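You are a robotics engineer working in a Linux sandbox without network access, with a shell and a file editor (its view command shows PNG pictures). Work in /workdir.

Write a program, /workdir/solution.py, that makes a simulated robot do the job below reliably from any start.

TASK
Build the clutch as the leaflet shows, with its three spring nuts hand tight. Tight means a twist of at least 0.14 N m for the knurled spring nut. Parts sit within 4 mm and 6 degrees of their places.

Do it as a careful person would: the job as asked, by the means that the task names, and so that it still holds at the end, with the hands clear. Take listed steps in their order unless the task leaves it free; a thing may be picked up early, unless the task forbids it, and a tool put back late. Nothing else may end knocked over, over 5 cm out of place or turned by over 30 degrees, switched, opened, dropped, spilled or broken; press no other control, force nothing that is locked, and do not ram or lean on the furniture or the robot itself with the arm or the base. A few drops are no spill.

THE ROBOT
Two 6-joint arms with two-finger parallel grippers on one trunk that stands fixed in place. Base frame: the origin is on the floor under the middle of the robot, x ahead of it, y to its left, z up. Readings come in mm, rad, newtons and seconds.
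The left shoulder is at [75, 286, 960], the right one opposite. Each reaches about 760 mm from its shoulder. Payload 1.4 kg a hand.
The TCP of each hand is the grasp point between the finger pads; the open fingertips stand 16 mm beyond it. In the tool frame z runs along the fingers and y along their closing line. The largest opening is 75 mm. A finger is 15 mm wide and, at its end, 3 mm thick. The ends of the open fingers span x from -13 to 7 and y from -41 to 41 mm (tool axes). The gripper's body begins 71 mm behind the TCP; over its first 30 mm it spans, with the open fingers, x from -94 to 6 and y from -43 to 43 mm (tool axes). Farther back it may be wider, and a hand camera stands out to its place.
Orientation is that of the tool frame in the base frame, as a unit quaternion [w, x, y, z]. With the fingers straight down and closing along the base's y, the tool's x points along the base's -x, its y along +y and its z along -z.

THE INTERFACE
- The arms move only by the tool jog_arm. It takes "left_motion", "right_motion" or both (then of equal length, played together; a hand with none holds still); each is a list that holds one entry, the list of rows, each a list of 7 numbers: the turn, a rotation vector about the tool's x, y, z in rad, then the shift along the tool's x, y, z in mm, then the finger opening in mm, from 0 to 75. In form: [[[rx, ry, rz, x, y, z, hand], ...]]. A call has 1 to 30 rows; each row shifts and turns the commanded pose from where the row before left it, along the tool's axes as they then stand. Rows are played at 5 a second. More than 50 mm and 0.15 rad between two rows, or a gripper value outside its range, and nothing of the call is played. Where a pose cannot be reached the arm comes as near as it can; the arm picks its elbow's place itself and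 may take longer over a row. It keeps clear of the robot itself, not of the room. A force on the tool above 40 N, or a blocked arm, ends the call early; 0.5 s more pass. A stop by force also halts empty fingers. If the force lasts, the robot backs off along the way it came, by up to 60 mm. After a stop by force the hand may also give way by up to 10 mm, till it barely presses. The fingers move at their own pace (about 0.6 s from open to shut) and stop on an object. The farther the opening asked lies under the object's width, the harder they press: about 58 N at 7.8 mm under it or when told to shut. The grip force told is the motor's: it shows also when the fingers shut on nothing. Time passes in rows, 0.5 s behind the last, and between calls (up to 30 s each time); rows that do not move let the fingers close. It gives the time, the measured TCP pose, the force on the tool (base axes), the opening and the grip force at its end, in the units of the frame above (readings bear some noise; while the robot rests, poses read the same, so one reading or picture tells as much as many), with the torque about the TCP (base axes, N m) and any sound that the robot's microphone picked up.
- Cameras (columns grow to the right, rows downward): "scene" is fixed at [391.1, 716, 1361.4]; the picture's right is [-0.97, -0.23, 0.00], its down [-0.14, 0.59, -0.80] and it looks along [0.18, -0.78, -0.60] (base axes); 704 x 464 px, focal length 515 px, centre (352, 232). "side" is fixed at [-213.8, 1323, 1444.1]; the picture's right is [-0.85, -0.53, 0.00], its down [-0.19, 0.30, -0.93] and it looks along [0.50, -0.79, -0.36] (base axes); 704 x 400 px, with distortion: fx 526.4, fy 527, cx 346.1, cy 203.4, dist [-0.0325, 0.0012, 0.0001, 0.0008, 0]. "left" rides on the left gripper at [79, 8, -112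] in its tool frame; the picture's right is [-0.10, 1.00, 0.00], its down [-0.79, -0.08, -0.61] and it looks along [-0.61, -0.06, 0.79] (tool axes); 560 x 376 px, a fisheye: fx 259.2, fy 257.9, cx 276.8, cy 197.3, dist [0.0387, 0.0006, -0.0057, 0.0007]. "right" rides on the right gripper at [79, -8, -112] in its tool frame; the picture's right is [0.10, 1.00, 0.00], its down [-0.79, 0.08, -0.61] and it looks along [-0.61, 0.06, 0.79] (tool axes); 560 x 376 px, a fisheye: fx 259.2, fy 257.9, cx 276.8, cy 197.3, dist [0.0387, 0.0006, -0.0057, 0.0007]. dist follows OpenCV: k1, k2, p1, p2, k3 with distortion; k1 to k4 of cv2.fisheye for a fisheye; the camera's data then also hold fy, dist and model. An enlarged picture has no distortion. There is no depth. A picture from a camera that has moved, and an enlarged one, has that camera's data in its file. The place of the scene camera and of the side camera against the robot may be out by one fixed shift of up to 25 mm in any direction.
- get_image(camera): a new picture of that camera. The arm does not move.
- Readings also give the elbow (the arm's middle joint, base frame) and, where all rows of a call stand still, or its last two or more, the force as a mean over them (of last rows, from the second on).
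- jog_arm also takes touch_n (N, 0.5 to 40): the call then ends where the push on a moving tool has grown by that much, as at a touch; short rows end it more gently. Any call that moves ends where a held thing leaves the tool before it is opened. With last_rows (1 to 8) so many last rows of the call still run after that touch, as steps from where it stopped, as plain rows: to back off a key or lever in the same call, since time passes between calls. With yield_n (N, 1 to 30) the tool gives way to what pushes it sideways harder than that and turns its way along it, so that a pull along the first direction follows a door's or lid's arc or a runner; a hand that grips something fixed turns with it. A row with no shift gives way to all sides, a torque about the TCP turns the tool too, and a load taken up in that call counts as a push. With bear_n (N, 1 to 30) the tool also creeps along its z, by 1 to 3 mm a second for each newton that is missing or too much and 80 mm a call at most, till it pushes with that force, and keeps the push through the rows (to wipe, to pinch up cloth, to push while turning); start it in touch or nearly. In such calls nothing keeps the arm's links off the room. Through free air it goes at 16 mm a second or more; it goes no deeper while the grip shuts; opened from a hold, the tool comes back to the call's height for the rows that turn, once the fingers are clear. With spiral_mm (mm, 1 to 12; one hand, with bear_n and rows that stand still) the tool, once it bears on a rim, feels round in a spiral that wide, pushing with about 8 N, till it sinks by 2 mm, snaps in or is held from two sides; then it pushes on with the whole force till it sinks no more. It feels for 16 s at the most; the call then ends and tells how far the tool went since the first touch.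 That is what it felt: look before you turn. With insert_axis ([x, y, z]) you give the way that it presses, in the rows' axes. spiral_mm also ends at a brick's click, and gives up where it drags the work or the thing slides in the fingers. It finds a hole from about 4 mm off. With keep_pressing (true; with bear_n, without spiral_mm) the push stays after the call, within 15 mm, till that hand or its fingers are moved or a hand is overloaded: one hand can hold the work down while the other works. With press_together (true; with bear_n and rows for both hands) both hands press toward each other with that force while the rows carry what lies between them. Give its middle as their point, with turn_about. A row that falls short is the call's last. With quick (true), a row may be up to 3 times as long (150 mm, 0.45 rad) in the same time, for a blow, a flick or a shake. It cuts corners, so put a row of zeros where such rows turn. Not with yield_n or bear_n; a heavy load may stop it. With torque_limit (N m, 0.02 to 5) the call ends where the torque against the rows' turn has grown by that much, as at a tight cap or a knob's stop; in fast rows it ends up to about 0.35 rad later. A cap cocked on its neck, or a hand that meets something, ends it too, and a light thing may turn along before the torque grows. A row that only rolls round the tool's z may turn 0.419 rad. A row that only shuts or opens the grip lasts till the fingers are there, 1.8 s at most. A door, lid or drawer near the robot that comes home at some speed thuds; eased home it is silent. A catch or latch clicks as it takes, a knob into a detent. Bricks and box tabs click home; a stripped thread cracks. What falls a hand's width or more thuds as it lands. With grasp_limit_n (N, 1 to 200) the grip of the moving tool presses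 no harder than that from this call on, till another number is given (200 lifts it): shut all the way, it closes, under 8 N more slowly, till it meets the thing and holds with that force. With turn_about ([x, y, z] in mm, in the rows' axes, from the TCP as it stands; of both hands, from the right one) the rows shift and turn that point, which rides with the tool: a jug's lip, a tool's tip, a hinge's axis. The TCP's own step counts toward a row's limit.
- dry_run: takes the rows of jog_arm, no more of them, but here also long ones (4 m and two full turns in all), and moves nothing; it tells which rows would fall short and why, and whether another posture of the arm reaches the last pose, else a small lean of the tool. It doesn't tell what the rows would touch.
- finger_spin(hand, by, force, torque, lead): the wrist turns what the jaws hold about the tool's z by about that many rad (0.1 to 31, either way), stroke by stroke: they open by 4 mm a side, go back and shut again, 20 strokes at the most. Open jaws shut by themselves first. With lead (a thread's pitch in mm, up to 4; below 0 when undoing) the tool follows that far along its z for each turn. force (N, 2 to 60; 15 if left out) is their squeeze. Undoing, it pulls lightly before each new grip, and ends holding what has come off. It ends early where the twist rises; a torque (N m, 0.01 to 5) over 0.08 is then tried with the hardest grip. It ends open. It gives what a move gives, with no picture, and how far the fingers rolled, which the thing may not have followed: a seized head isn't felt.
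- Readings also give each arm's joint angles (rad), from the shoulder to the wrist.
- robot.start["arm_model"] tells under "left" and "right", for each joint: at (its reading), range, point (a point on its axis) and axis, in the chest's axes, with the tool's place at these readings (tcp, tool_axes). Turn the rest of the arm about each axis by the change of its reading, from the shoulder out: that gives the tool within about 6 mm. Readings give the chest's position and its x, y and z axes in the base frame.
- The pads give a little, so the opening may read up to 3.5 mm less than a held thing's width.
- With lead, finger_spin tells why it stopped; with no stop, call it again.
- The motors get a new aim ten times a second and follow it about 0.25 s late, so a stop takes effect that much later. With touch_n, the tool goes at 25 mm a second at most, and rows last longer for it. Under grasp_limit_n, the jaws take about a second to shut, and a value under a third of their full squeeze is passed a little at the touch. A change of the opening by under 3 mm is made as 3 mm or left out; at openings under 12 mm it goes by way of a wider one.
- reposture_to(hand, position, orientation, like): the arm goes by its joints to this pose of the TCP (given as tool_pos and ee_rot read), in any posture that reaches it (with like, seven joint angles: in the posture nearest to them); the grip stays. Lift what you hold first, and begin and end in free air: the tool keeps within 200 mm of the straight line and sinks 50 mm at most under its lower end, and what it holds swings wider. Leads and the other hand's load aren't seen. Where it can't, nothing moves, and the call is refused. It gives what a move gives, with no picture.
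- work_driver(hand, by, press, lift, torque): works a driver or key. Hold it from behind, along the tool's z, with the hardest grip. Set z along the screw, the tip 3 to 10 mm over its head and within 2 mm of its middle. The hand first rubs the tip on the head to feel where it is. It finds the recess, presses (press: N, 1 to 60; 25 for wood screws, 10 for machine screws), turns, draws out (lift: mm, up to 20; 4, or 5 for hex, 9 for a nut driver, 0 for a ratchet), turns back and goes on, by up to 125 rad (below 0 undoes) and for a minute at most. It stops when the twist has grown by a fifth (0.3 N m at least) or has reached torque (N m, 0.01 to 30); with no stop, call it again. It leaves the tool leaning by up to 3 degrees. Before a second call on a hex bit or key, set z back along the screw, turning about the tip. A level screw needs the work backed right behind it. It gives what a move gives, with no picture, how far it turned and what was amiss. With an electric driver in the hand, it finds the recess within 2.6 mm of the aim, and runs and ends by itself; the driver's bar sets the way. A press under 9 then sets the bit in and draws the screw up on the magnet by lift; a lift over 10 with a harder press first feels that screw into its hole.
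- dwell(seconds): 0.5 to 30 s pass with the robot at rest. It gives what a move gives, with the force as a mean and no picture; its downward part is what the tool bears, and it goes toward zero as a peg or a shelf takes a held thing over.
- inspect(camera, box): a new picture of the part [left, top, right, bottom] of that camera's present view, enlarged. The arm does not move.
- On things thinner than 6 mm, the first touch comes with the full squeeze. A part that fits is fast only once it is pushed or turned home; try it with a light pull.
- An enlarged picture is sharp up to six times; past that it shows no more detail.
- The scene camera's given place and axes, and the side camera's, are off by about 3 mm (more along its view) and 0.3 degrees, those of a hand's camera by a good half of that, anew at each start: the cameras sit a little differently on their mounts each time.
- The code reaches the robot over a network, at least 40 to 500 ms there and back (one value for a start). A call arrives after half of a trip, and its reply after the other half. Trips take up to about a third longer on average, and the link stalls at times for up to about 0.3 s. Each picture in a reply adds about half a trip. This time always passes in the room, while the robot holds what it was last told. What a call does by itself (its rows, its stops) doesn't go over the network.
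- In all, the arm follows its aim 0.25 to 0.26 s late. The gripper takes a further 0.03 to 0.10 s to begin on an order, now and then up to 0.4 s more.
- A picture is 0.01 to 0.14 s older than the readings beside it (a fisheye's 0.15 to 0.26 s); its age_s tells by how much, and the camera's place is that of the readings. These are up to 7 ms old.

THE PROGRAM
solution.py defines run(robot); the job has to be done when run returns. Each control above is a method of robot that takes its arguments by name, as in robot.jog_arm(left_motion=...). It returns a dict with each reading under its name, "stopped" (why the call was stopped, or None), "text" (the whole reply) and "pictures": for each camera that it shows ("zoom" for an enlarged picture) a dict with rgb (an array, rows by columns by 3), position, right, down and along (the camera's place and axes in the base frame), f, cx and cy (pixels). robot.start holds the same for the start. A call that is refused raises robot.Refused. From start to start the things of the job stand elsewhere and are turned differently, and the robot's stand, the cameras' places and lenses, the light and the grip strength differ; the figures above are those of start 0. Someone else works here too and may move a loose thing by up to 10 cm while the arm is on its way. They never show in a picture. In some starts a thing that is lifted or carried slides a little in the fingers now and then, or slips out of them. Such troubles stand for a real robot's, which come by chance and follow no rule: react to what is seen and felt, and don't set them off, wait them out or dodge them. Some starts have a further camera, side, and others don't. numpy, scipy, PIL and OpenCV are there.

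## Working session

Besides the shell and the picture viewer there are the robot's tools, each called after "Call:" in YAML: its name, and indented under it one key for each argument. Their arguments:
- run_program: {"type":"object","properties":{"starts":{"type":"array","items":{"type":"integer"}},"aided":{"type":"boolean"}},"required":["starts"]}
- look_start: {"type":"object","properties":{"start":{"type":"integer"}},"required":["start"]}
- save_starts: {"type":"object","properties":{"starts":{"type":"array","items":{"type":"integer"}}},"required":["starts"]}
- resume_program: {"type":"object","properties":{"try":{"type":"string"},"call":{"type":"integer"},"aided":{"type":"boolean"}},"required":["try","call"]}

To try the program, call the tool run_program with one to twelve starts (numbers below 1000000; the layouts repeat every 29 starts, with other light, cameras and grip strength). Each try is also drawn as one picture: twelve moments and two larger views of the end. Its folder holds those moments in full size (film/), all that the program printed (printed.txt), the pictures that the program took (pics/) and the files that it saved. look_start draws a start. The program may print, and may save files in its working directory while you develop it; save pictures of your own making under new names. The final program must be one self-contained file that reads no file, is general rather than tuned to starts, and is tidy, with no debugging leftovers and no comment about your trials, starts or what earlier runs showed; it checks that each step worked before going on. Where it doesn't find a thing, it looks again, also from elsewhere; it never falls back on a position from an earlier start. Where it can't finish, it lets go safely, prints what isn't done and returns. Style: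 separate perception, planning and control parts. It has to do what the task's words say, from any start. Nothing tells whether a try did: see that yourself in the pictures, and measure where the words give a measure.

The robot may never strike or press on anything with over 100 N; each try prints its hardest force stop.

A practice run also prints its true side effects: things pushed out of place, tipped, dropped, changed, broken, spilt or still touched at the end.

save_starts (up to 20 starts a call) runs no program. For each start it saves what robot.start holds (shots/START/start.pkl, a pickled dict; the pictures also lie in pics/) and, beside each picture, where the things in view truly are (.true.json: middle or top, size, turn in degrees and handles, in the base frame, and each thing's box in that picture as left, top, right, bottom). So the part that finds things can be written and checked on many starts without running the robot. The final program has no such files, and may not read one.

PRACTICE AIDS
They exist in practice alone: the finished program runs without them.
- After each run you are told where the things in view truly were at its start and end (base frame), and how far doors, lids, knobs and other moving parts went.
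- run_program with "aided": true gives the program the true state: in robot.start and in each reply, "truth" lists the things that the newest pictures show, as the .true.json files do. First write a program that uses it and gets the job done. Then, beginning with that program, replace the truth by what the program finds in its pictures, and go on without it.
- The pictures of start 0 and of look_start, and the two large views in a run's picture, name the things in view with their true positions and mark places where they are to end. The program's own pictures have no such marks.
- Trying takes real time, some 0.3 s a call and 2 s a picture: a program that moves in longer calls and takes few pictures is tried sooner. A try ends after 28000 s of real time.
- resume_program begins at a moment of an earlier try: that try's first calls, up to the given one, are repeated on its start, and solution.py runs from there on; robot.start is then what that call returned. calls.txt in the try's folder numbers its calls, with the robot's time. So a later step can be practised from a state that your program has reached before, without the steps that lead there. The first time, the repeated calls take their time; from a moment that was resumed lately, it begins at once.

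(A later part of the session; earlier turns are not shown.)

```bash
cd /workdir && cat src/h_look.py src/j_job.py
```

```text
from g_control import *


# ======================================================================================
# CONTROL 2: going to look
# ======================================================================================
BENCH = np.array([600.0, 0.0, TABLE_Z]), (220, 300)
TRAY_ASIDE = 255.0
FAINT_MATCH = 0.05


def disc(centre, radius, heights=(0.0,)):
    return np.array([centre + polar(radius, a, z) for a in np.arange(12) * np.pi / 6 for z in heights])


def at_home(pose, seat):
    return pose is not None and norm(pose[:2, 3] - seat[:2, 3]) < 3 and abs(pose[2, 3] - seat[2, 3]) < 2.2 \
        and tilt_of(pose) < rad(4)


class Scout:
    def __init__(self, rig, world):
        self.rig, self.world = rig, world

    def look_from(self, arm, target, radius, distance, elevation_deg=90.0, aside_deg=0.0):
        """Bring a hand's camera over a target, or toward the arm's own base and aside from there."""
        wished = sightline(arm.azimuth_of(target) + np.pi + rad(aside_deg), rad(elevation_deg))
        for factor in (1.0, 1.6):
            pose = viewpoint(arm, target, radius, wished, factor * distance)
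            if pose is not None:
                return arm.travel(pose)
        raise Trouble(f"the {arm.name} hand has no place to look from")

    def basket_view(self, camera, padding=6.0):
        return self.rig.zoom(camera, disc(self.world.basket[:3, 3], 68, (35, 95)), padding)

    def find_basket(self):
        for camera in ("scene", "right", "left", "side"):
            if camera in self.rig.arms:
                self.look_from(self.rig.arms[camera], BENCH[0], 200, 400, 65)
            elif camera not in self.rig.fixed:
                continue
            for guess in scan(self.rig.picture(camera), BASKET, *BENCH, rad(np.arange(0, 90, 10)), count=4):
                if self.find_basket_near(camera, guess[:3, 3], 24):
                    return
        raise Trouble("the basket was not found")

    def find_basket_near(self, camera, centre, reach):
        """The basket's stand is square: its studs tell how it is turned, or else how it stood before."""
        world, view = self.world, self.rig.zoom(camera, disc(centre, 86 + reach, (0, 90)), 5)
        if view is None:
            return False
        guess = scan(view, BASKET, centre, (reach, reach), rad(np.arange(0, 90, 3)), count=1)[0]
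        guesses = [turned(guess, i * np.pi / 2 * UP) for i in range(4)]
        if any(shape is PRESSURE for shape, _ in world.built):
            guesses = [min(guesses, key=lambda pose: abs(wrap(yaw_of(pose) - yaw_of(world.basket))))]
        return world.discover(view, BASKET, guesses, 0.45)

    def check_basket(self):
        """Find the basket anew if it is no longer where it was."""
        centre = self.world.basket[:3, 3] * [1, 1, 0] + TABLE_Z * UP
        arm = self.nearest_arm(centre)
        self.look_from(arm, centre + 50 * UP, 110, 300, 65)
        if not self.world.sight(self.basket_view(arm.name, 20), BASKET) and not self.find_basket_near(arm.name, centre, 60):
            for arm in self.rig.arms.values():
                arm.park()
            self.find_basket()

    def calibrate(self, arm):
        """Learn an arm's errors from the basket, seen from several sides."""
        seen = 0
        for distance, elevation, aside in ((330, 65, 0), (260, 50, 40), (250, 45, -35), (300, 75, 0), (280, 55, 15)):
            self.look_from(arm, self.world.basket[:3, 3] + 50 * UP, 80, distance, elevation, aside)
            seen += bool(self.world.sight(self.basket_view(arm.name, 8 if seen else 45), BASKET))
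            if seen == 3:
                return
        raise Trouble(f"the {arm.name} hand does not see the basket")

    def find_tray(self, tray, arm):
        centre = self.world.basket[:3, 3] + [0, TRAY_ASIDE * np.sign(arm.kinematics.base[1]), 0]
        for distance, aside in ((400, 0), (450, 30), (450, -30)):
            self.look_from(arm, centre - [20, 0, 0], 185, distance, 90 - abs(aside), 3 * aside)
            view = self.rig.zoom(arm.name, disc(centre, 215), 0)
            guesses = scan(view, tray, centre, (90, 90), rad(np.arange(-15, 16, 2.5)), count=2)
            if self.world.discover(view, tray, guesses, 0.4):
                return view
        raise Trouble(f"the {tray.name} was not found")

    def examine(self, arm, centre, radius):
        """Bring the map up to date around a centre; what is new in a wide view is identified in a close one."""
        world, view = self.world, self.rig.zoom(arm.name, disc(centre, radius + 20), 0)
        if view is None:
            return
        for tray in (PARTS_TRAY, PLATE_TRAY):
            if tray in world.fixtures and norm((self.rig.estimator.pose(tray.name)[:3, 3] - centre)[:2]) < radius + 120:
                world.sight(view, tray)
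        keep(f"{CALLS[0]:03d}_wide", view, solids=[(s.name, p) for s, p in world.solids()], centre=centre, radius=radius)  # DEV
        world.recheck(view)
        self.find_plates(arm, view, centre, radius)
        self.find_small(arm, view)

    def find_plates(self, arm, view, centre, radius):
        """Identify missing plates on the rails, and then wherever edges show that nothing known explains."""
        world = self.world
        for rest in world.rests():
            if world.missing(PLATES) and view.shows(disc(rest, 56), 0.6):
                self.identify(identify_plate, arm, rest, 80, world.missing(PLATES), 0.6)
        if not world.missing(PLATES):
            return
        rests, misses = plate_rests(world, grid(centre, (radius, radius), 4.0)), 0
        while world.missing(PLATES) and misses < 3:
            field = view.unexplained(world.solids(), 2.5 * view.scale_at(centre))
            score, pose = max((likeliest_plate(view, field, shape, rests, 7.5) for shape in world.missing(PLATES)),
                              key=lambda match: match[0])
            log("rims", np.round(pose[:3, 3]), score)  # DEV
            if score < FAINT_MATCH:
                return
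            rests = rests[np.linalg.norm(rests[:, :3, 3] - pose[:3, 3], axis=1) > 15]
            misses += not self.identify(identify_plate, arm, pose[:3, 3], 80, world.missing(PLATES), 0.6)

    def find_small(self, arm, view):
        """Identify what stands out from the ground; a kind that is not missing needs a better fit."""
        world, tried = self.world, []
        while len(tried) < 16:
            patches = [(point, kinds) for point, kinds in Contrast(view, world).patches()
                       if kinds and view.shows(disc(point, 15)) and all(norm(point - p) > 6 for p in tried)]
            if not patches:
                break
            point, kinds = patches[0]
            tried.append(point)
            kinds = [shape for shape in kinds if world.missing([shape]) or any(t.shape is shape for t in world.loose)]
            if kinds:
                self.identify(identify_small, arm, point, 36, kinds, 0.45)

    def identify(self, method, arm, point, radius, shapes, least):
        world, view = self.world, self.rig.zoom(arm.name, disc(point, radius), 0)
        if view is not None:
            keep(f"{CALLS[0]:03d}_{method.__name__}", view, solids=[(s.name, p) for s, p in self.world.solids()], point=point, shapes=[s.name for s in shapes])  # DEV
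            score, thing = method(world, view, point, shapes)
            log(snap(method.__name__, view, [(thing.shape, thing.pose)] if thing else []), method.__name__, score, thing and thing.shape.name, thing and fpose(thing.pose))  # DEV
            if thing and score > (least if world.missing([thing.shape]) else 0.6):
                world.loose.append(thing)
                return True
        return False

    def nearest_arm(self, point):
        return min(self.rig.arms.values(), key=lambda arm: norm((point - arm.kinematics.base)[:2]))

    def survey(self):
        """Find the basket and the trays, get to know both arms, and map the parts."""
        for arm in self.rig.arms.values():
            self.rig.calibrate_mount(arm)
        self.find_basket()
        for tray, arm in zip((PLATE_TRAY, PARTS_TRAY), (self.rig.arms["left"], self.rig.arms["right"])):
            arm.other.park()
            self.calibrate(arm)
            self.find_tray(tray, arm)
            self.examine(arm, self.rig.estimator.pose(tray.name)[:3, 3], 170)
        self.search(KINDS, rounds=1)

    def search(self, shapes, near=None, rounds=3):
        """Look over the bench, first near a point if there is one, until no piece of some shapes is missing."""
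        world = self.world
        parts, plates = (self.rig.estimator.pose(tray.name) for tray in (PARTS_TRAY, PLATE_TRAY))
        stations = [*apply(parts, [(-100, 90, 0), (-100, -80, 0), (70, -80, 0), (70, 90, 0), (-130, 230, 0)]),
                    *apply(plates, [(70, -90, 0), (70, 80, 0), (-100, 80, 0), (-100, -90, 0)]), world.basket[:3, 3]]
        if near is not None:
            spot = np.r_[near[:2], TABLE_Z]
            stations = [spot] + sorted(stations, key=lambda station: norm(station - spot))
        for elevation, aside in ((90, 0), (60, 70), (60, -70))[:rounds]:
            for station in stations:
                if not world.missing(shapes):
                    return
                log("search", [s.name for s in world.missing(shapes)], np.round(station))  # DEV
                arm = self.nearest_arm(station)
                self.look_from(arm, station, 125, 310, elevation, aside)
                if norm(station - world.basket[:3, 3]) < 220:
                    world.sight(self.basket_view(arm.name), BASKET)
                self.examine(arm, station, 130)

    def part_view(self, camera, padding=9.0):
        return self.rig.zoom(camera, self.world.followed.shape.bounds(self.world.part), padding)

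    def study(self, thing):
        """Look closely at a thing and its neighbours, and from more sides if it is not plain how it rests."""
        world, arm, middle = self.world, self.nearest_arm(thing.middle), thing.middle
        world.unfollow()
        self.look_from(arm, middle, 60 + thing.shape.radius, 250, 80)
        if world.on_clutch(thing):
            world.sight(self.basket_view(arm.name), BASKET)
        self.examine(arm, np.r_[middle[:2], TABLE_Z], 60 + thing.shape.radius)
        if thing not in world.loose:
            raise Lost(f"the {thing.shape.name} is no longer where it was", middle)
        world.follow(thing)
        seen = [self.close_look(arm, thing)]
        for aside in (-60, 60, 0):
            if any(seen) and (world.rest_height(thing) is not None or len(seen) > 2):
                break
            self.look_from(arm, middle, 20 + thing.shape.radius, 190, 50 if aside else 38, aside)
            self.sight_fixtures(arm, middle)
            seen.append(self.close_look(arm, thing))
        world.unfollow()
        if not any(seen):
            raise Lost(f"the {thing.shape.name} is not what it seemed", middle)
        world.follow(thing)

    def close_look(self, arm, thing):
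        view = self.part_view(arm.name)
        if view:
            self.world.reconsider(view)
        return self.world.sight(view, thing)

    def sight_fixtures(self, arm, point):
        """Tie a hand's camera to the fixtures near a point."""
        view = self.rig.zoom(arm.name, disc(np.r_[point[:2], TABLE_Z], 120), 0)
        for fixture in self.world.fixtures:
            if norm((self.rig.estimator.pose(fixture.name)[:3, 3] - point)[:2]) < (130 if fixture is BASKET else 230):
                self.world.sight(view, fixture)

    def post_witness(self, arm, tools):
        """Have the other hand's camera watch the basket, clear of an arm that will take some tool poses."""
        witness, target = arm.other, self.world.basket[:3, 3] + 75 * UP
        postures = np.vstack([arm.q, arm.postures(np.array(tools))[0]])
        postures = np.vstack([np.linspace(a, b, 4) for a, b in zip(postures, postures[1:])])
        avoided = np.vstack([arm.kinematics.skeleton(q) for q in postures])
        watching = norm(witness.camera[:3, 3] - target) < 430 and self.rig.register(witness.lens).shows(disc(target, 65))
        if not watching or apart(witness.skeleton, avoided) < ARMS_APART - 10:
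            wished = sightline(np.sign(witness.kinematics.base[1]) * rad(100), rad(38))
            pose = viewpoint(witness, target, 75, wished, 290, avoided)
            witness.park() if pose is None else witness.travel(pose)

    def watch(self, arm, cameras=()):
        """Sight the basket and the followed part from an arm's own camera and from others; count where it was seen."""
        world, thing, seen = self.world, self.world.followed, 0
        for camera in (arm.name, *cameras):
            lens = self.rig.register(self.rig.arms[camera].lens)
            if camera != arm.name and len(lens.outline(thing.shape, world.part, world.solids(but=thing))[0]) < 50:
                continue
            view = self.rig.zoom(camera, np.vstack([disc(world.basket[:3, 3], 68, (35, 95)), thing.shape.bounds(world.part)]), 5)
            if world.sight(view, BASKET):
                close_up = camera == arm.name and thing.shape not in PLATES
                seen += bool(world.sight(self.part_view(camera) if close_up else view, thing))
        return seen

    def find_seated(self, arm, shape, guesses, least=0.48):
        """A part's pose in the basket's frame, or None; it is looked at from more sides unless it is at the first guess."""
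        pose = None
        for aside in (0, 45, -45):
            found = self.fit_seated(arm, shape, guesses, least, aside)
            pose = pose if found is None else found
            if at_home(pose, guesses[0]):
                break
        return pose

    def fit_seated(self, arm, shape, guesses, least, aside_deg):
        """The pose near one of some guesses at which a part shows best in the hands' cameras."""
        world = self.world
        self.look_from(arm, world.basket[:3, 3] + 60 * UP, 75, 215, 60, aside_deg)
        views = [view for view in map(self.basket_view, self.rig.arms) if world.sight(view, BASKET)]
        if not views:
            return self.check_basket()
        for view in views:
            view.pose = self.rig.estimator.camera(view)
        keep(f"seated{len(world.built)}_{CALLS[0]}", views[0], others=[(v.camera, cv2.imencode('.png', v.rgb)[1], v.pose, v.focal, v.centre) for v in views[1:]], shape=shape.name, guesses=guesses, basket=world.basket, solids=[(s.name, p) for s, p in world.solids()])  # DEV
        covariance = spread([1.5, 1.5, 2.0], [2.5, 2.5, 90 if shape is SPRING else 2.0])
        fits = [refine(views, shape, world.basket @ guess, world.basket @ guess, covariance, world.solids(), WIDE)
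                for guess in guesses]
        best = max(fits, key=lambda fit: fit.score + 0.04 * at_home(inv(world.basket) @ fit.pose, guesses[0]))
        log("seated", [snap("seated", v, [(shape, best.pose)], blockers=world.solids()) for v in views], " ".join("%.2f(%.0f,t%.0f)" % (f.quality, f.pose[2, 3] - TABLE_Z, deg(tilt_of(f.pose))) for f in fits), fpose(inv(world.basket) @ best.pose))  # DEV
        return inv(world.basket) @ best.pose if best.quality > least else None
from i_work import *


# ======================================================================================
# THE JOB
# ======================================================================================
class Hopeless(Exception):
    """The job cannot be finished."""


MISHAPS = (Trouble, ArithmeticError, LookupError, RuntimeError, ValueError, cv2.error)


class Job:
    def __init__(self, robot):
        self.rig = Rig(robot)
        self.world = World(self.rig.estimator)
        self.scout = Scout(self.rig, self.world)
        self.planner = Planner(self.rig.arms.values(), self.world)
        self.worker = Worker(self.rig, self.world, self.scout, self.planner)
        self.lost = None

    def choose(self, shape):
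        """The loose part to move next: the handiest one of a shape, or what is in its way."""
        world, lost, self.lost = self.world, self.lost, None
        if lost:
            self.scout.search(*lost)
        if all(thing.shape is not shape for thing in world.loose):
            self.scout.search([shape])

        def rank(thing):
            in_place = world.rest_height(thing) == RAIL_Z if shape in PLATES else world.rest_height(thing) is None
            return not world.on_clutch(thing), thing.failures // 2, in_place, thing.failures, -thing.middle[1]
        things = sorted((thing for thing in world.loose if thing.shape is shape), key=rank)
        if not things:
            raise Hopeless(f"no {shape.name} was found")
        free = [thing for thing in things if not world.lying_on(thing)]
        strays = [thing for thing in world.loose if world.on_clutch(thing) and thing.shape is not shape]
        return (strays or free or world.lying_on(things[0]))[0]

    @staticmethod
    def guesses(shape, seat, release):
        """Poses that a part may have after it was let go: in its seat, stuck at the entry, or jammed askew."""
        home = frame(seat[:3, 3], rot_z(yaw_of(release)))
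        rise = ENTRIES[shape][0] - seat[2, 3]
        poses = [home, shifted(home, rise * UP)]
        if shape in PLATES:
            poses += [turned(shifted(home, rise / 2 * UP), rise / 115 * heading(a)) for a in np.arange(6) * np.pi / 3]
        if shape is CUP:
            poses += [turned(shifted(home, (rise - 2.0) * UP), rad(15) * heading(a)) for a in np.arange(6) * np.pi / 3]
            poses += [frame(release[:3, 3])]
        if shape is SPRING:
            poses += [home @ frame(R=rot_z(a)) for a in rad([120, -120])]
        return poses

    def confirm(self, arm, thing, seat, release, slipped):
        """The pose in the basket of a part that has left the hand there; it must be in its seat.

        An empty seat looks much like its part, so a part that slipped from the hand has to show more plainly."""
        world, shape = self.world, thing.shape
        world.forget(thing)
        least = 0.6 if slipped and shape is not SPRING else 0.48
        pose = self.scout.find_seated(arm, shape, self.guesses(shape, seat, release), least)
        tell("seated", world, thing, world.basket @ seat)  # DEV
        if at_home(pose, seat):
            return pose
        if pose is None:
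            raise Lost(f"the {shape.name} is not in its seat", world.basket[:3, 3])
        thing.pose = world.basket @ pose
        world.loose.append(thing)
        raise Trouble(f"the {shape.name} has not gone home")

    def screw_down(self, nut, pose):
        """Run a nut down its stud and tighten it, until it is both tight and seen to be down."""
        seat = frame([*pose[:2, 3], NUT_SEAT])
        for _ in range(6):
            nut.pose = self.world.basket @ frame([*seat[:2, 3], pose[2, 3]])
            try:
                arm, tool, stroke = self.worker.run_down(nut)
                tight = self.worker.tighten(arm, tool, nut.pose[:3, 3], stroke)
            except MISHAPS as trouble:
                log("TROUBLE", trouble, "" if isinstance(trouble, Trouble) else "CRASH " + traceback.format_exc())  # DEV
                arm, tight = self.scout.nearest_arm(nut.middle), False
            self.worker.withdraw()
            self.world.forget(nut)
            pose = self.scout.find_seated(arm, NUT, [shifted(seat, h * UP) for h in (0, 3, 6)])
            log("TIGHT", tight)  # DEV
            if pose is None:
                raise Lost("a nut has come off its stud", nut.middle)
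            if tight and abs(pose[2, 3] - NUT_SEAT) < 1.2:
                return seat
        raise Hopeless("a nut does not go down its stud")

    def move_part(self, thing, seat):
        """Move a part once: into its seat, to where it can be gripped better, or (without a seat) out of the way."""
        world, shape = self.world, thing.shape
        self.scout.study(thing)
        move, rest = self.planner.next_move(thing, seat)
        if move is None:
            raise Trouble(f"the {shape.name} cannot be gripped")
        log("MOVE", shape.name, fpose(thing.pose), move.arm.name, "cost", move.cost, "pitch %.0f" % deg(np.arccos(-move.pick.tool[2, 2])), "rest", rest is not None and fpose(rest))  # DEV
        self.worker.pick(move, thing)
        if rest is not None:
            return self.worker.put_down(move.arm, thing, move.grip.width, rest)
        try:
            release, slipped = self.worker.insert(move.arm, thing, move.grip.width, seat), False
        except Lost:
            release, slipped = inv(world.basket) @ world.part, True
            if norm((release - seat)[:2, 3]) > 12:
                raise
            self.worker.withdraw()
        pose = self.confirm(move.arm, thing, seat, release, slipped)
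        if shape is NUT:
            seat = pose = self.screw_down(thing, frame([*seat[:2, 3], pose[2, 3]]))
        world.built.append((shape, frame([*pose[:2, 3], seat[2, 3]], rot_z(yaw_of(pose)))))

    def recover(self, thing, trouble):
        """Free the hands after a step went wrong, and note where to look for a part that was lost."""
        for _ in range(3):
            log("TROUBLE", trouble, "" if isinstance(trouble, Trouble) else "CRASH " + "".join(traceback.format_exception(trouble)))  # DEV
            if isinstance(trouble, Lost):
                self.world.forget(thing)
                self.lost = [thing.shape], trouble.place
            try:
                for arm in self.rig.arms.values():
                    if arm.load:
                        self.worker.unload(arm, thing)
                return self.worker.withdraw()
            except MISHAPS as further:
                trouble = further
        raise Hopeless(str(trouble))

    def fit_next(self):
        """Fit the next part of the leaflet, in as many moves and tries as it takes."""
        count, troubled = len(self.world.built), False
        for _ in range(16):
            thing = None
            try:
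                if troubled:
                    self.scout.check_basket()
                thing, troubled = self.choose(LEAFLET[count]), False
                self.move_part(thing, self.planner.seat(thing.shape) if thing.shape is LEAFLET[count] else None)
            except MISHAPS as trouble:
                troubled = True
                if thing:
                    thing.failures += 1
                self.recover(thing, trouble)
            if len(self.world.built) > count:
                return
        raise Hopeless(f"the {LEAFLET[count].name} could not be fitted")

    def assemble(self):
        while len(self.world.built) < len(LEAFLET):
            checkpoint(self, len(self.world.built))  # DEV
            self.fit_next()

    def clear_hands(self):
        for arm in self.rig.arms.values():
            try:
                arm.park()
            except Trouble as trouble:
                print(trouble)


def run(robot):
    job = Job(robot)
    try:
        job.scout.survey()
        log("SURVEYED", "missing", [s.name for s in job.world.missing(KINDS)])  # DEV
        job.assemble()
    except (Hopeless, *MISHAPS) as trouble:
        log("GAVE UP", trouble, "" if isinstance(trouble, (Trouble, Hopeless)) else "CRASH " + traceback.format_exc())  # DEV
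        left = collections.Counter(shape.name for shape in LEAFLET[len(job.world.built):])
        print(f"Not done, as {trouble}. Not fitted:", ", ".join(f"{count} x {name}" for name, count in left.items()))
    job.clear_hands()
```

```bash
cd /workdir && cat src/i_work.py; cat dev.py
```

```text
from h_look import *


# ======================================================================================
# CONTROL 3: picking, placing and turning
# ======================================================================================
SQUEEZE = {FRICTION: 25.0, STEEL: 25.0, PRESSURE: 50.0, LIFTER: 30.0, CUP: 30.0, SPRING: 25.0, NUT: 30.0}
RUNNING_SQUEEZE, TIGHTENING_SQUEEZE, HARDEST_SQUEEZE, TIGHT_TWIST = 14.0, 38.0, 55.0, 0.2
# For each part: the height of the opening that it goes into, and how well (mm, degrees) it is lined up there.
ENTRIES = {FRICTION: (WALL_TOP, 0.55, 0.6), STEEL: (WALL_TOP, 0.55, 0.8), LIFTER: (BOSS_TOP, 0.5, 1.5),
           PRESSURE: (HUB_TOP, 0.5, 0.6), CUP: (PRESSURE_TOP, 0.5, 1.2), SPRING: (CUP_SEAT + CUP.height, 0.6, 1.2),
           NUT: (STUD_TOP, 0.4, 0.8)}


class Worker:
    def __init__(self, rig, world, scout, planner):
        self.rig, self.world, self.scout, self.planner = rig, world, scout, planner
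        self.estimator = rig.estimator

    def approach(self, arm, thing, tool, opening, look):
        """Bring the open fingers down around the followed thing, looking at it on the way; tool is the planned pose."""
        world, planned = self.world, thing.pose

        def goal(height=0.0):
            return shifted(thing.shape.untwisted(world.part, planned) @ inv(planned) @ tool, height * UP)
        tips = lowest(tool, hand(round(opening)).corners[:2].reshape(-1, 3))
        above = 7.0 + (thing.shape.bounds(planned)[:, 2].max() - tips if thing.shape is not PRESSURE else 11.0)
        arm.travel(goal(above + 40), opening)
        seen = look()
        arm.shift(arm.miss(goal(above + 2), PAD))
        arm.note_lead()
        if not {True: True, False: False, None: seen}[look()]:
            raise Lost(f"the {thing.shape.name} is no longer where it was", thing.middle)
        arm.settle(goal(above), PAD, 1.0, 4.0, 1.0)
        arm.lower(goal(), PAD, 5.0)
        before = goal()
        if look() is False or norm(offset(goal(), before)[:3]) > 4:
            raise Trouble(f"the {thing.shape.name} moved as the fingers came down")
        if not arm.settle(goal(), PAD, 1.0, 1.0, 1.2) and norm(arm.miss(goal(), PAD)[:3]) > 2.5:
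            raise Trouble(f"the fingers did not get around the {thing.shape.name}")

    def pick(self, move, thing):
        arm, world = move.arm, self.world
        way = max(thing.shape.ways_up(thing.pose), key=lambda pose: pose[:3, 2] @ move.pick.part[:3, 2])
        if way is not thing.pose:
            self.estimator.reference["part"] = self.estimator.reference["part"] @ inv(thing.pose) @ way
            thing.pose = world.part
        self.approach(arm, thing, move.pick.tool, move.pick.opening, lambda: world.sight(self.scout.part_view(arm.name), thing))
        tell("before grip", world, thing)  # DEV
        if move.grip.grounded:
            arm.lower(shifted(arm.pose, -3.0 * UP), PAD, 2.0, most=5.0)
        arm.set_opening(0.0, grasp_limit_n=SQUEEZE[thing.shape])
        log("grip", arm.gap, "expected", move.grip.width, move.grip.grounded)  # DEV
        if not -4.0 < arm.gap - move.grip.width < 2.5:
            arm.set_opening(move.pick.opening)
            world.unfollow()
            raise Trouble(f"the grip on the {thing.shape.name} failed")
        self.estimator.hand_over(arm)
        self.estimator.loosen("part", world.slip([0.4, 1.2, 0.4], [2.0, 1.0, 2.0]))
        arm.load, arm.load_gap = thing.shape, arm.gap
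        arm.shift(45 * UP, 6.0)
        if world.sight(self.scout.part_view(arm.name, 14.0), thing) is False:
            raise Trouble(f"the {thing.shape.name} does not sit well in the hand")
        log("in hand", fmt(offset(thing.shape.untwisted(self.estimator.local("part"), inv(move.pick.tool) @ thing.pose), inv(move.pick.tool) @ thing.pose)))  # DEV

    def aim(self, hold, wanted):
        """The tool pose that gives the held part a wanted pose, and the part's foot in the tool's frame."""
        held = self.world.followed.shape.untwisted(self.estimator.local("part"), inv(hold.tool) @ hold.part)
        return wanted @ inv(held), held[:3, 3]

    def let_go(self, arm, opening):
        """Open the fingers and rise clear; the part stays on the map where it was."""
        self.estimator.hand_over(None)
        arm.load = None
        arm.set_opening(opening)
        arm.shift((30 + max(arm.pressing, 0)) * UP, 5.0)

    def withdraw(self):
        """Take empty hands straight up out of the work."""
        self.world.unfollow()
        for arm in self.rig.arms.values():
            if lowest(arm.pose, arm.outline) < TABLE_Z + STUD_TOP + 20:
                if arm.opening == 0 and arm.gap > 1:
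                    arm.set_opening(arm.gap + 8.0)
                arm.shift((30 + max(arm.pressing, 0)) * UP, 5.0)

    def put_down(self, arm, thing, width, rest):
        """Set the held thing down at a resting pose on the bench."""
        hold = self.planner.placing(arm, thing, width, rest=rest)
        if hold is None:
            raise Trouble(f"the {thing.shape.name} cannot be put down as it sits in the hand")
        arm.travel(self.aim(hold, shifted(hold.part, 20 * UP))[0])
        self.scout.sight_fixtures(arm, rest[:3, 3])
        self.world.sight(self.scout.part_view(arm.name), thing)
        arm.settle(*self.aim(hold, shifted(hold.part, 10 * UP)), 2.0, 4.0, 1.2)
        arm.lower(*self.aim(hold, shifted(hold.part, -0.7 * UP)), most=4.0)
        self.let_go(arm, hold.opening)
        self.world.unfollow()
        if tilt_of(rest) < 0.1:
            thing.pose = rest @ frame(R=rot_z(yaw_of(thing.pose)))
        tell("put down", self.world, thing)  # DEV

    def unload(self, arm, thing):
        """Get a part out of the hand after a mishap: upright if it can be, else gently on free ground as it is."""
        world, shape = self.world, thing.shape
        arm.shift(40 * UP, 5.0)
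        self.estimator.loosen("part", world.slip(3.0, 10.0))
        if arm.gap > 6 and world.sight(self.scout.part_view(arm.name, 20.0), thing):
            for rest in self.planner.standing(thing):
                if self.planner.placing(arm, thing, arm.gap + 1.0, rest=rest):
                    return self.put_down(arm, thing, arm.gap + 1.0, rest)
        hanging = shape in PLATES and arm.gap < 6
        if hanging:
            world.assume_hanging()
        spot, tool = self.planner.dumping(arm, thing, rad(25) * hanging)
        if tool is None:
            raise Trouble(f"there is no place to put the {shape.name} down")
        arm.travel(shifted(tool, 25 * UP))
        arm.lower(shifted(tool, -10 * hanging * UP), PAD, most=5.0)
        self.let_go(arm, min(arm.gap + 15.0, 75.0))
        raise Lost(f"the {shape.name} had to be laid down", spot)

    def line_up(self, arm, hold, wanted, cameras):
        """Hold the part at a pose in the basket's frame, as pictures taken at rest confirm."""
        _, across, turn_deg = ENTRIES[self.world.followed.shape]
        for _ in range(5):
            arm.settle(*self.aim(hold, self.world.basket @ wanted), across, 2.5, turn_deg)
            if not self.scout.watch(arm, cameras):
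                raise Trouble("the part in the hand cannot be seen")
            miss = arm.miss(*self.aim(hold, self.world.basket @ wanted))
            log("  lined", fmt(miss))  # DEV
            if norm(miss[:2]) < across + 0.15 and norm(miss[3:]) < rad(1.3 * turn_deg):
                return
            cameras = ()
        if norm(miss[:2]) > 2.5:
            raise Trouble("the part in the hand cannot be lined up")

    def enter(self, arm, hold, entry, goal):
        """Line the held part up over an opening at some height, and lower it to a pose in the basket's frame."""
        world, depth = self.world, goal[2, 3]
        hover = shifted(goal, max(entry + 4.5 - depth, 0.0) * UP)
        allowed = max(entry - 1.5 - depth, 2.0) if world.followed.shape is not CUP else 4.5
        for _ in range(4):
            self.line_up(arm, hold, hover, (arm.other.name,))
            left = arm.lower(*self.aim(hold, world.basket @ goal), patience=2)
            if left > allowed:
                log("BLOCKED", left)  # DEV
                arm.feel_about()
                left = arm.lower(*self.aim(hold, world.basket @ goal), patience=2)
            tell("lowered", world, world.followed)  # DEV
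            if left < allowed:
                return
            log("STILL BLOCKED", left)  # DEV
            arm.shift((hover[2, 3] - depth - left + arm.pressing + 4) * UP, 3.0)
            self.estimator.loosen("part", world.slip(0.7, 2.0))
        raise Trouble(f"the {world.followed.shape.name} does not go in")

    def insert(self, arm, thing, width, seat):
        """Lower the held part into its seat as far as the fingers allow, and tell the pose at which it was let go."""
        world, shape = self.world, thing.shape
        hold = self.planner.placing(arm, thing, width, seat=seat)
        if hold is None:
            raise Trouble(f"the {shape.name} cannot be seated as it sits in the hand")
        release, entry = inv(world.basket) @ hold.part, ENTRIES[shape][0]
        log("placing", fpose(release), "pitch %.0f" % deg(np.arccos(-hold.tool[2, 2])), "cost", hold.cost)  # DEV

        def at(height):
            return frame([*release[:2, 3], height], release[:3, :3])
        high = self.aim(hold, world.basket @ at(STUD_TOP + 10))[0]
        self.scout.post_witness(arm, [shifted(high, 60 * UP), hold.tool])
        arm.travel(high)
        if not self.scout.watch(arm, (arm.other.name,)):
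            raise Trouble(f"the {shape.name} is not seen over the basket")
        hover = at(max(entry + 5.0, release[2, 3]))
        if shape is CUP:
            self.enter(arm, hold, STUD_TOP, hover)
        elif shape is not NUT:
            arm.settle(*self.aim(hold, world.basket @ at(STUD_TOP + 8)), 1.0, 4.0, 1.2)
            if arm.lower(*self.aim(hold, world.basket @ shifted(hover, UP)), 7.0, patience=2) > 4:
                raise Trouble(f"the {shape.name} has met something")
        self.enter(arm, hold, entry, shifted(release, -UP * (shape is NUT)))
        if shape is NUT:
            arm.play(self.turn_commands(arm, world.part[:3, 3], rad(-40), rad(5)))
        else:
            world.sight(self.scout.part_view(arm.name), thing)
        release = inv(world.basket) @ world.part
        log("release", fpose(release))  # DEV
        self.let_go(arm, hold.opening)
        return release

    @staticmethod
    def turn_commands(arm, axis_point, angle, step):
        """Commands that turn the tool about the vertical through a point, and follow a thread of 1 mm."""
        start, lag = arm.pose, offset(arm.command, arm.read)
        count = int(np.ceil(abs(angle) / step))
        turns = angle * np.arange(1, count + 1) / count
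        return [nudged(arm.reading_for(shifted(turned(start, a * UP, axis_point), a / (2 * np.pi) * UP)), lag) for a in turns]

    def reach_nut(self, nut):
        """Bring open fingers around a nut on its stud, at the start of a stroke; tell the arm, the grip and the stroke."""
        plan = self.planner.strokes(nut, 4.0) or self.planner.strokes(nut, 2.0) or self.planner.strokes(nut, 0.5)
        if plan is None:
            raise Trouble("a nut is out of reach")
        arm, grip, stroke = plan
        log("strokes", arm.name, "pitch %.0f" % deg(np.arccos(-grip[2, 2])), "stroke %.0f" % deg(stroke))  # DEV
        nut.pose = frame(nut.pose[:3, 3])
        tool = nut.pose @ grip
        self.scout.post_witness(arm, [shifted(tool, 60 * UP), tool, turned(tool, -stroke * UP, nut.pose[:3, 3])])
        self.world.loose.append(nut)
        self.estimator.track("part", nut.pose, spread([0.5, 0.5, 1.5], [0.5, 0.5, 0.1]))
        self.world.followed = nut
        self.approach(arm, nut, tool, NUT_OPENING, lambda: bool(self.scout.watch(arm)) or None)
        return arm, grip, stroke

    @staticmethod
    def way_back(commands, sinking=0.0):
        """The commands of a stroke backward, in an arch over the neighbours, to end lower by what the nut has sunk."""
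        shares = np.linspace(0, 1, len(commands))[1:]
        return [shifted(pose, (4.0 * np.sin(np.pi * s) - sinking * s) * UP) for pose, s in zip(commands[-2::-1], shares)]

    @staticmethod
    def check_stroke(arm, tool, stopped):
        miss = arm.miss(tool, PAD)
        log("  stroke", fmt(miss))  # DEV
        if stopped or norm(miss[:2]) > 5.0 or norm(miss[3:]) > rad(3.0):
            raise Trouble("the hand has caught on something while turning a nut")

    def run_down(self, nut):
        """Turn a nut down its stud with a light grip, stroke by stroke, until it no longer sinks."""
        arm, grip, stroke = self.reach_nut(nut)
        foot, start = self.world.part[:3, 3], self.world.part[2, 3]
        turned_by = 0.0
        while turned_by < 2 * np.pi * (start - TABLE_Z - NUT_SEAT + 0.3):
            there = [arm.command] + self.turn_commands(arm, foot, -stroke, 0.135)
            back = self.way_back(there, stroke / (2 * np.pi))
            openings = [0.0] * (len(there) + 1) + [NUT_OPENING] * (len(back) + 2)
            stopped = arm.play(there + there[-1:] * 2 + back + back[-1:], openings, grasp_limit_n=RUNNING_SQUEEZE)
            turned_by += stroke - rad(3)
            foot[2] = max(start - turned_by / (2 * np.pi), TABLE_Z + NUT_SEAT)
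            self.check_stroke(arm, frame(foot) @ grip, stopped)
            arm.settle(frame(foot) @ grip, PAD, 1.5, 2.0, 2.5, tries=3)
        self.world.followed.pose = frame(foot)
        tell("run down", self.world, nut)  # DEV
        return arm, frame(foot) @ grip, stroke

    def feel_stroke(self, arm, tool, foot, stroke, squeeze=None):
        """Make one clockwise stroke in short moves, idle or with a squeeze; tell the twist felt after each move."""
        arm.settle(tool, PAD, 1.0, 1.5, 2.5, tries=4)
        start, there, twists = arm.command, self.turn_commands(arm, foot, -stroke, rad(3)), []
        if squeeze:
            arm.set_opening(0.0, grasp_limit_n=squeeze)
        for chunk in np.array_split(there, 5):
            if arm.play(list(chunk)):
                raise Trouble("a stroke on a nut was cut short")
            twists.append(arm.twist_about(foot))
            log("    felt", "%.1f" % deg(offset(arm.pose, tool)[5]), arm.gap, arm.torque, arm.force)  # DEV
        if squeeze and arm.gap < 12:
            raise Trouble("the fingers have missed a nut")
        arm.set_opening(NUT_OPENING)
        self.check_stroke(arm, tool, arm.play(self.way_back([start] + there[::-2][::-1]) + [start]))
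        return np.array(twists)

    def tighten(self, arm, tool, foot, stroke):
        """Turn with a firm grip until the twist, beyond that of an idle stroke, is high in two strokes out of three."""
        stroke, high = min(stroke, rad(60)), []
        idle = self.feel_stroke(arm, tool, foot, stroke)
        while len(high) < 12 and sum(high[-3:]) < 2:
            squeeze = min(TIGHTENING_SQUEEZE + 5.0 * max(high.count(False) - 1, 0), HARDEST_SQUEEZE)
            twists = self.feel_stroke(arm, tool, foot, stroke, squeeze) - idle
            log("  tighten", twists, "idle", idle, squeeze)  # DEV
            high.append(bool(np.sort(twists)[-2:].mean() > TIGHT_TWIST))
        return sum(high[-3:]) == 2
"""development helpers (not part of the solution)"""
import sys,pickle,json,time,os,traceback
sys.path.insert(0,'/workdir/src')
from d_arm import *
cv2.setNumThreads(1)
np.set_printoptions(precision=2,suppress=True,linewidth=200)
_log=None;CLOCK=[0.0];CALLS=[0]
def log(*a):
    global _log
    if os.getcwd()=='/workdir':
        if os.environ.get('V'):print(*[('%.2f'%x if isinstance(x,float) else x) for x in a])
        return
    if _log is None: _log=open('log.txt','w')
    print('%4d c%d'%(CLOCK[0],CALLS[0]),*[('%.2f'%x if isinstance(x,float) else x) for x in a],file=_log,flush=True)
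def fmt(e): return '%s %s'%(np.round(e[:3],1),np.round(deg(e[3:]),1))
def fpose(T): return '%s tilt %.1f yaw %.1f'%(np.round(T[:3,3],1),deg(tilt_of(T)),deg(yaw_of(T)))
def draw(v,items,scale=1,blockers=(),gamma=.7):
    im=cv2.resize((255*(v.rgb[...,::-1]/255)**gamma).astype(np.uint8),None,fx=scale,fy=scale,interpolation=cv2.INTER_CUBIC)
    for k,(S,T) in enumerate(items):
        P,Tn=v.outline(S,T,list(blockers)+[x for j,x in enumerate(items) if j!=k])
        if not len(P):continue
        u,n=v.trace(P,Tn,T)
        for a,m in zip(u*scale-.5,n):
            t=np.array([m[1],-m[0]])*1.5;cv2.line(im,tuple(((a-t)*16).astype(int)),tuple(((a+t)*16).astype(int)),[(0,255,0),(255,0,255),(0,255,255),(255,255,0)][k%4],1,cv2.LINE_AA,4)
    return im
_n=[0]
def snap(name,v,items=(),**k):
    if os.getcwd()=='/workdir':return 0
    _n[0]+=1;os.makedirs('dbg',exist_ok=True);cv2.imwrite(f'dbg/{_n[0]:03d}_{name.replace(" ","_")}.jpg',draw(v,items,**k));return '#%d'%_n[0]
SH={s.name:s for s in(BASKET,FRICTION,STEEL,PRESSURE,LIFTER,CUP,SPRING,NUT,PLATE_TRAY,PARTS_TRAY)}
def keep(name,v,**extra):
    os.makedirs('views',exist_ok=True);c=v.cache;v.cache={};b=v.blockers;v.blockers=[(s.gap,T) for s,T in b]
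    rgb=v.rgb;v.rgb=cv2.imencode('.png',rgb)[1];pickle.dump((v,extra),open(f'views/{name}.pkl','wb'));v.cache=c;v.blockers=b;v.rgb=rgb
def load(path):
    v,e=pickle.load(open(path,'rb'));v.blockers=[(hand(round(g)),T) for g,T in v.blockers]
    if v.rgb.ndim<3:v.rgb=cv2.imdecode(v.rgb,1)
    return v,e
def truth_pose(t): return frame([*t['centre'][:2],t['foot_top_z'][0]],rot_z(rad(t['yaw'])))
_KNOWN={'clock','chest position','chest axes'}|{h+'_'+k for h in('left','right') for k in('tool_pos','ee_rot','wrist_force','wrist_torque','finger_gap','grasp_force','joint angles','elbow','mean force')}
def replied(tool,r):
    CALLS[0]+=1;CLOCK[0]=r.get('clock',CLOCK[0])
    if tool in('inspect','get_image'):return
    odd=[l for l in r['text'].split('\n') if l.split(':')[0] not in _KNOWN and 'joints allow' not in l and not l.startswith('truth')]
    if odd: log('!!',tool,' | '.join(odd)[:400])
ROBOT=[None];TRUTH=[None];TB=[None]
def tell(what,world,thing,pose=None):
    """compare the believed pose of a thing with the truth (aided runs only), in the basket's frame"""
    r=ROBOT[0]
    if r is None or not r.start.get('truth'):return
    if TB[0] is None:TB[0]=truth_pose([t for t in r.start['truth'] if t['name']==BASKET.name][0])
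    pose=pose if pose is not None else world.part if thing is world.followed else thing.pose
    mid=thing.shape.middle(pose)-world.basket[:3,3]+TB[0][:3,3]
    ts=[t for t in TRUTH[0] or [] if t['name']==thing.shape.name]
    if what!='before grip':CALLS[0]+=1;ts=[t for t in r.get_image(camera='scene')['truth'] if t['name']==thing.shape.name]
    t=min(ts,key=lambda t:norm(t['centre']-mid),default=None)
    log('  TRUTH',what,t and (np.round(t['centre']-mid,1),'tilt',t['tilt'],'believed %.0f'%deg(tilt_of(pose)),'z',t['foot_top_z'],'yaw',t['yaw']))
_rep=replied;LAST=[None]
def replied(tool,r):
    if r.get('truth'):TRUTH[0]=r['truth']
    if tool=='jog_arm':LAST[0]=r
    _rep(tool,r)

class _P(pickle.Pickler):
    def persistent_id(s,o):
        if o is ROBOT[0]:return('robot',)
        if isinstance(o,Shape) and o.name in SH:return('shape',o.name)
        if isinstance(o,Hand):return('hand',o.gap)
class _U(pickle.Unpickler):
    def persistent_load(s,p): return ROBOT[0] if p[0]=='robot' else SH[p[1]] if p[0]=='shape' else hand(p[1])
def checkpoint(job,name):
    if os.getcwd()=='/workdir':return
    os.makedirs('cp',exist_ok=True)
    for v in [a.lens for a in job.rig.arms.values()]+list(job.rig.fixed.values()):v.cache={}
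    _P(open(f'cp/{name}.pkl','wb')).dump((job,CALLS[0],CLOCK[0],TB[0]));log('CHECKPOINT',name)
def restore(path):
    job,CALLS[0],CLOCK[0],TB[0]=_U(open(path,'rb')).load();return job
```

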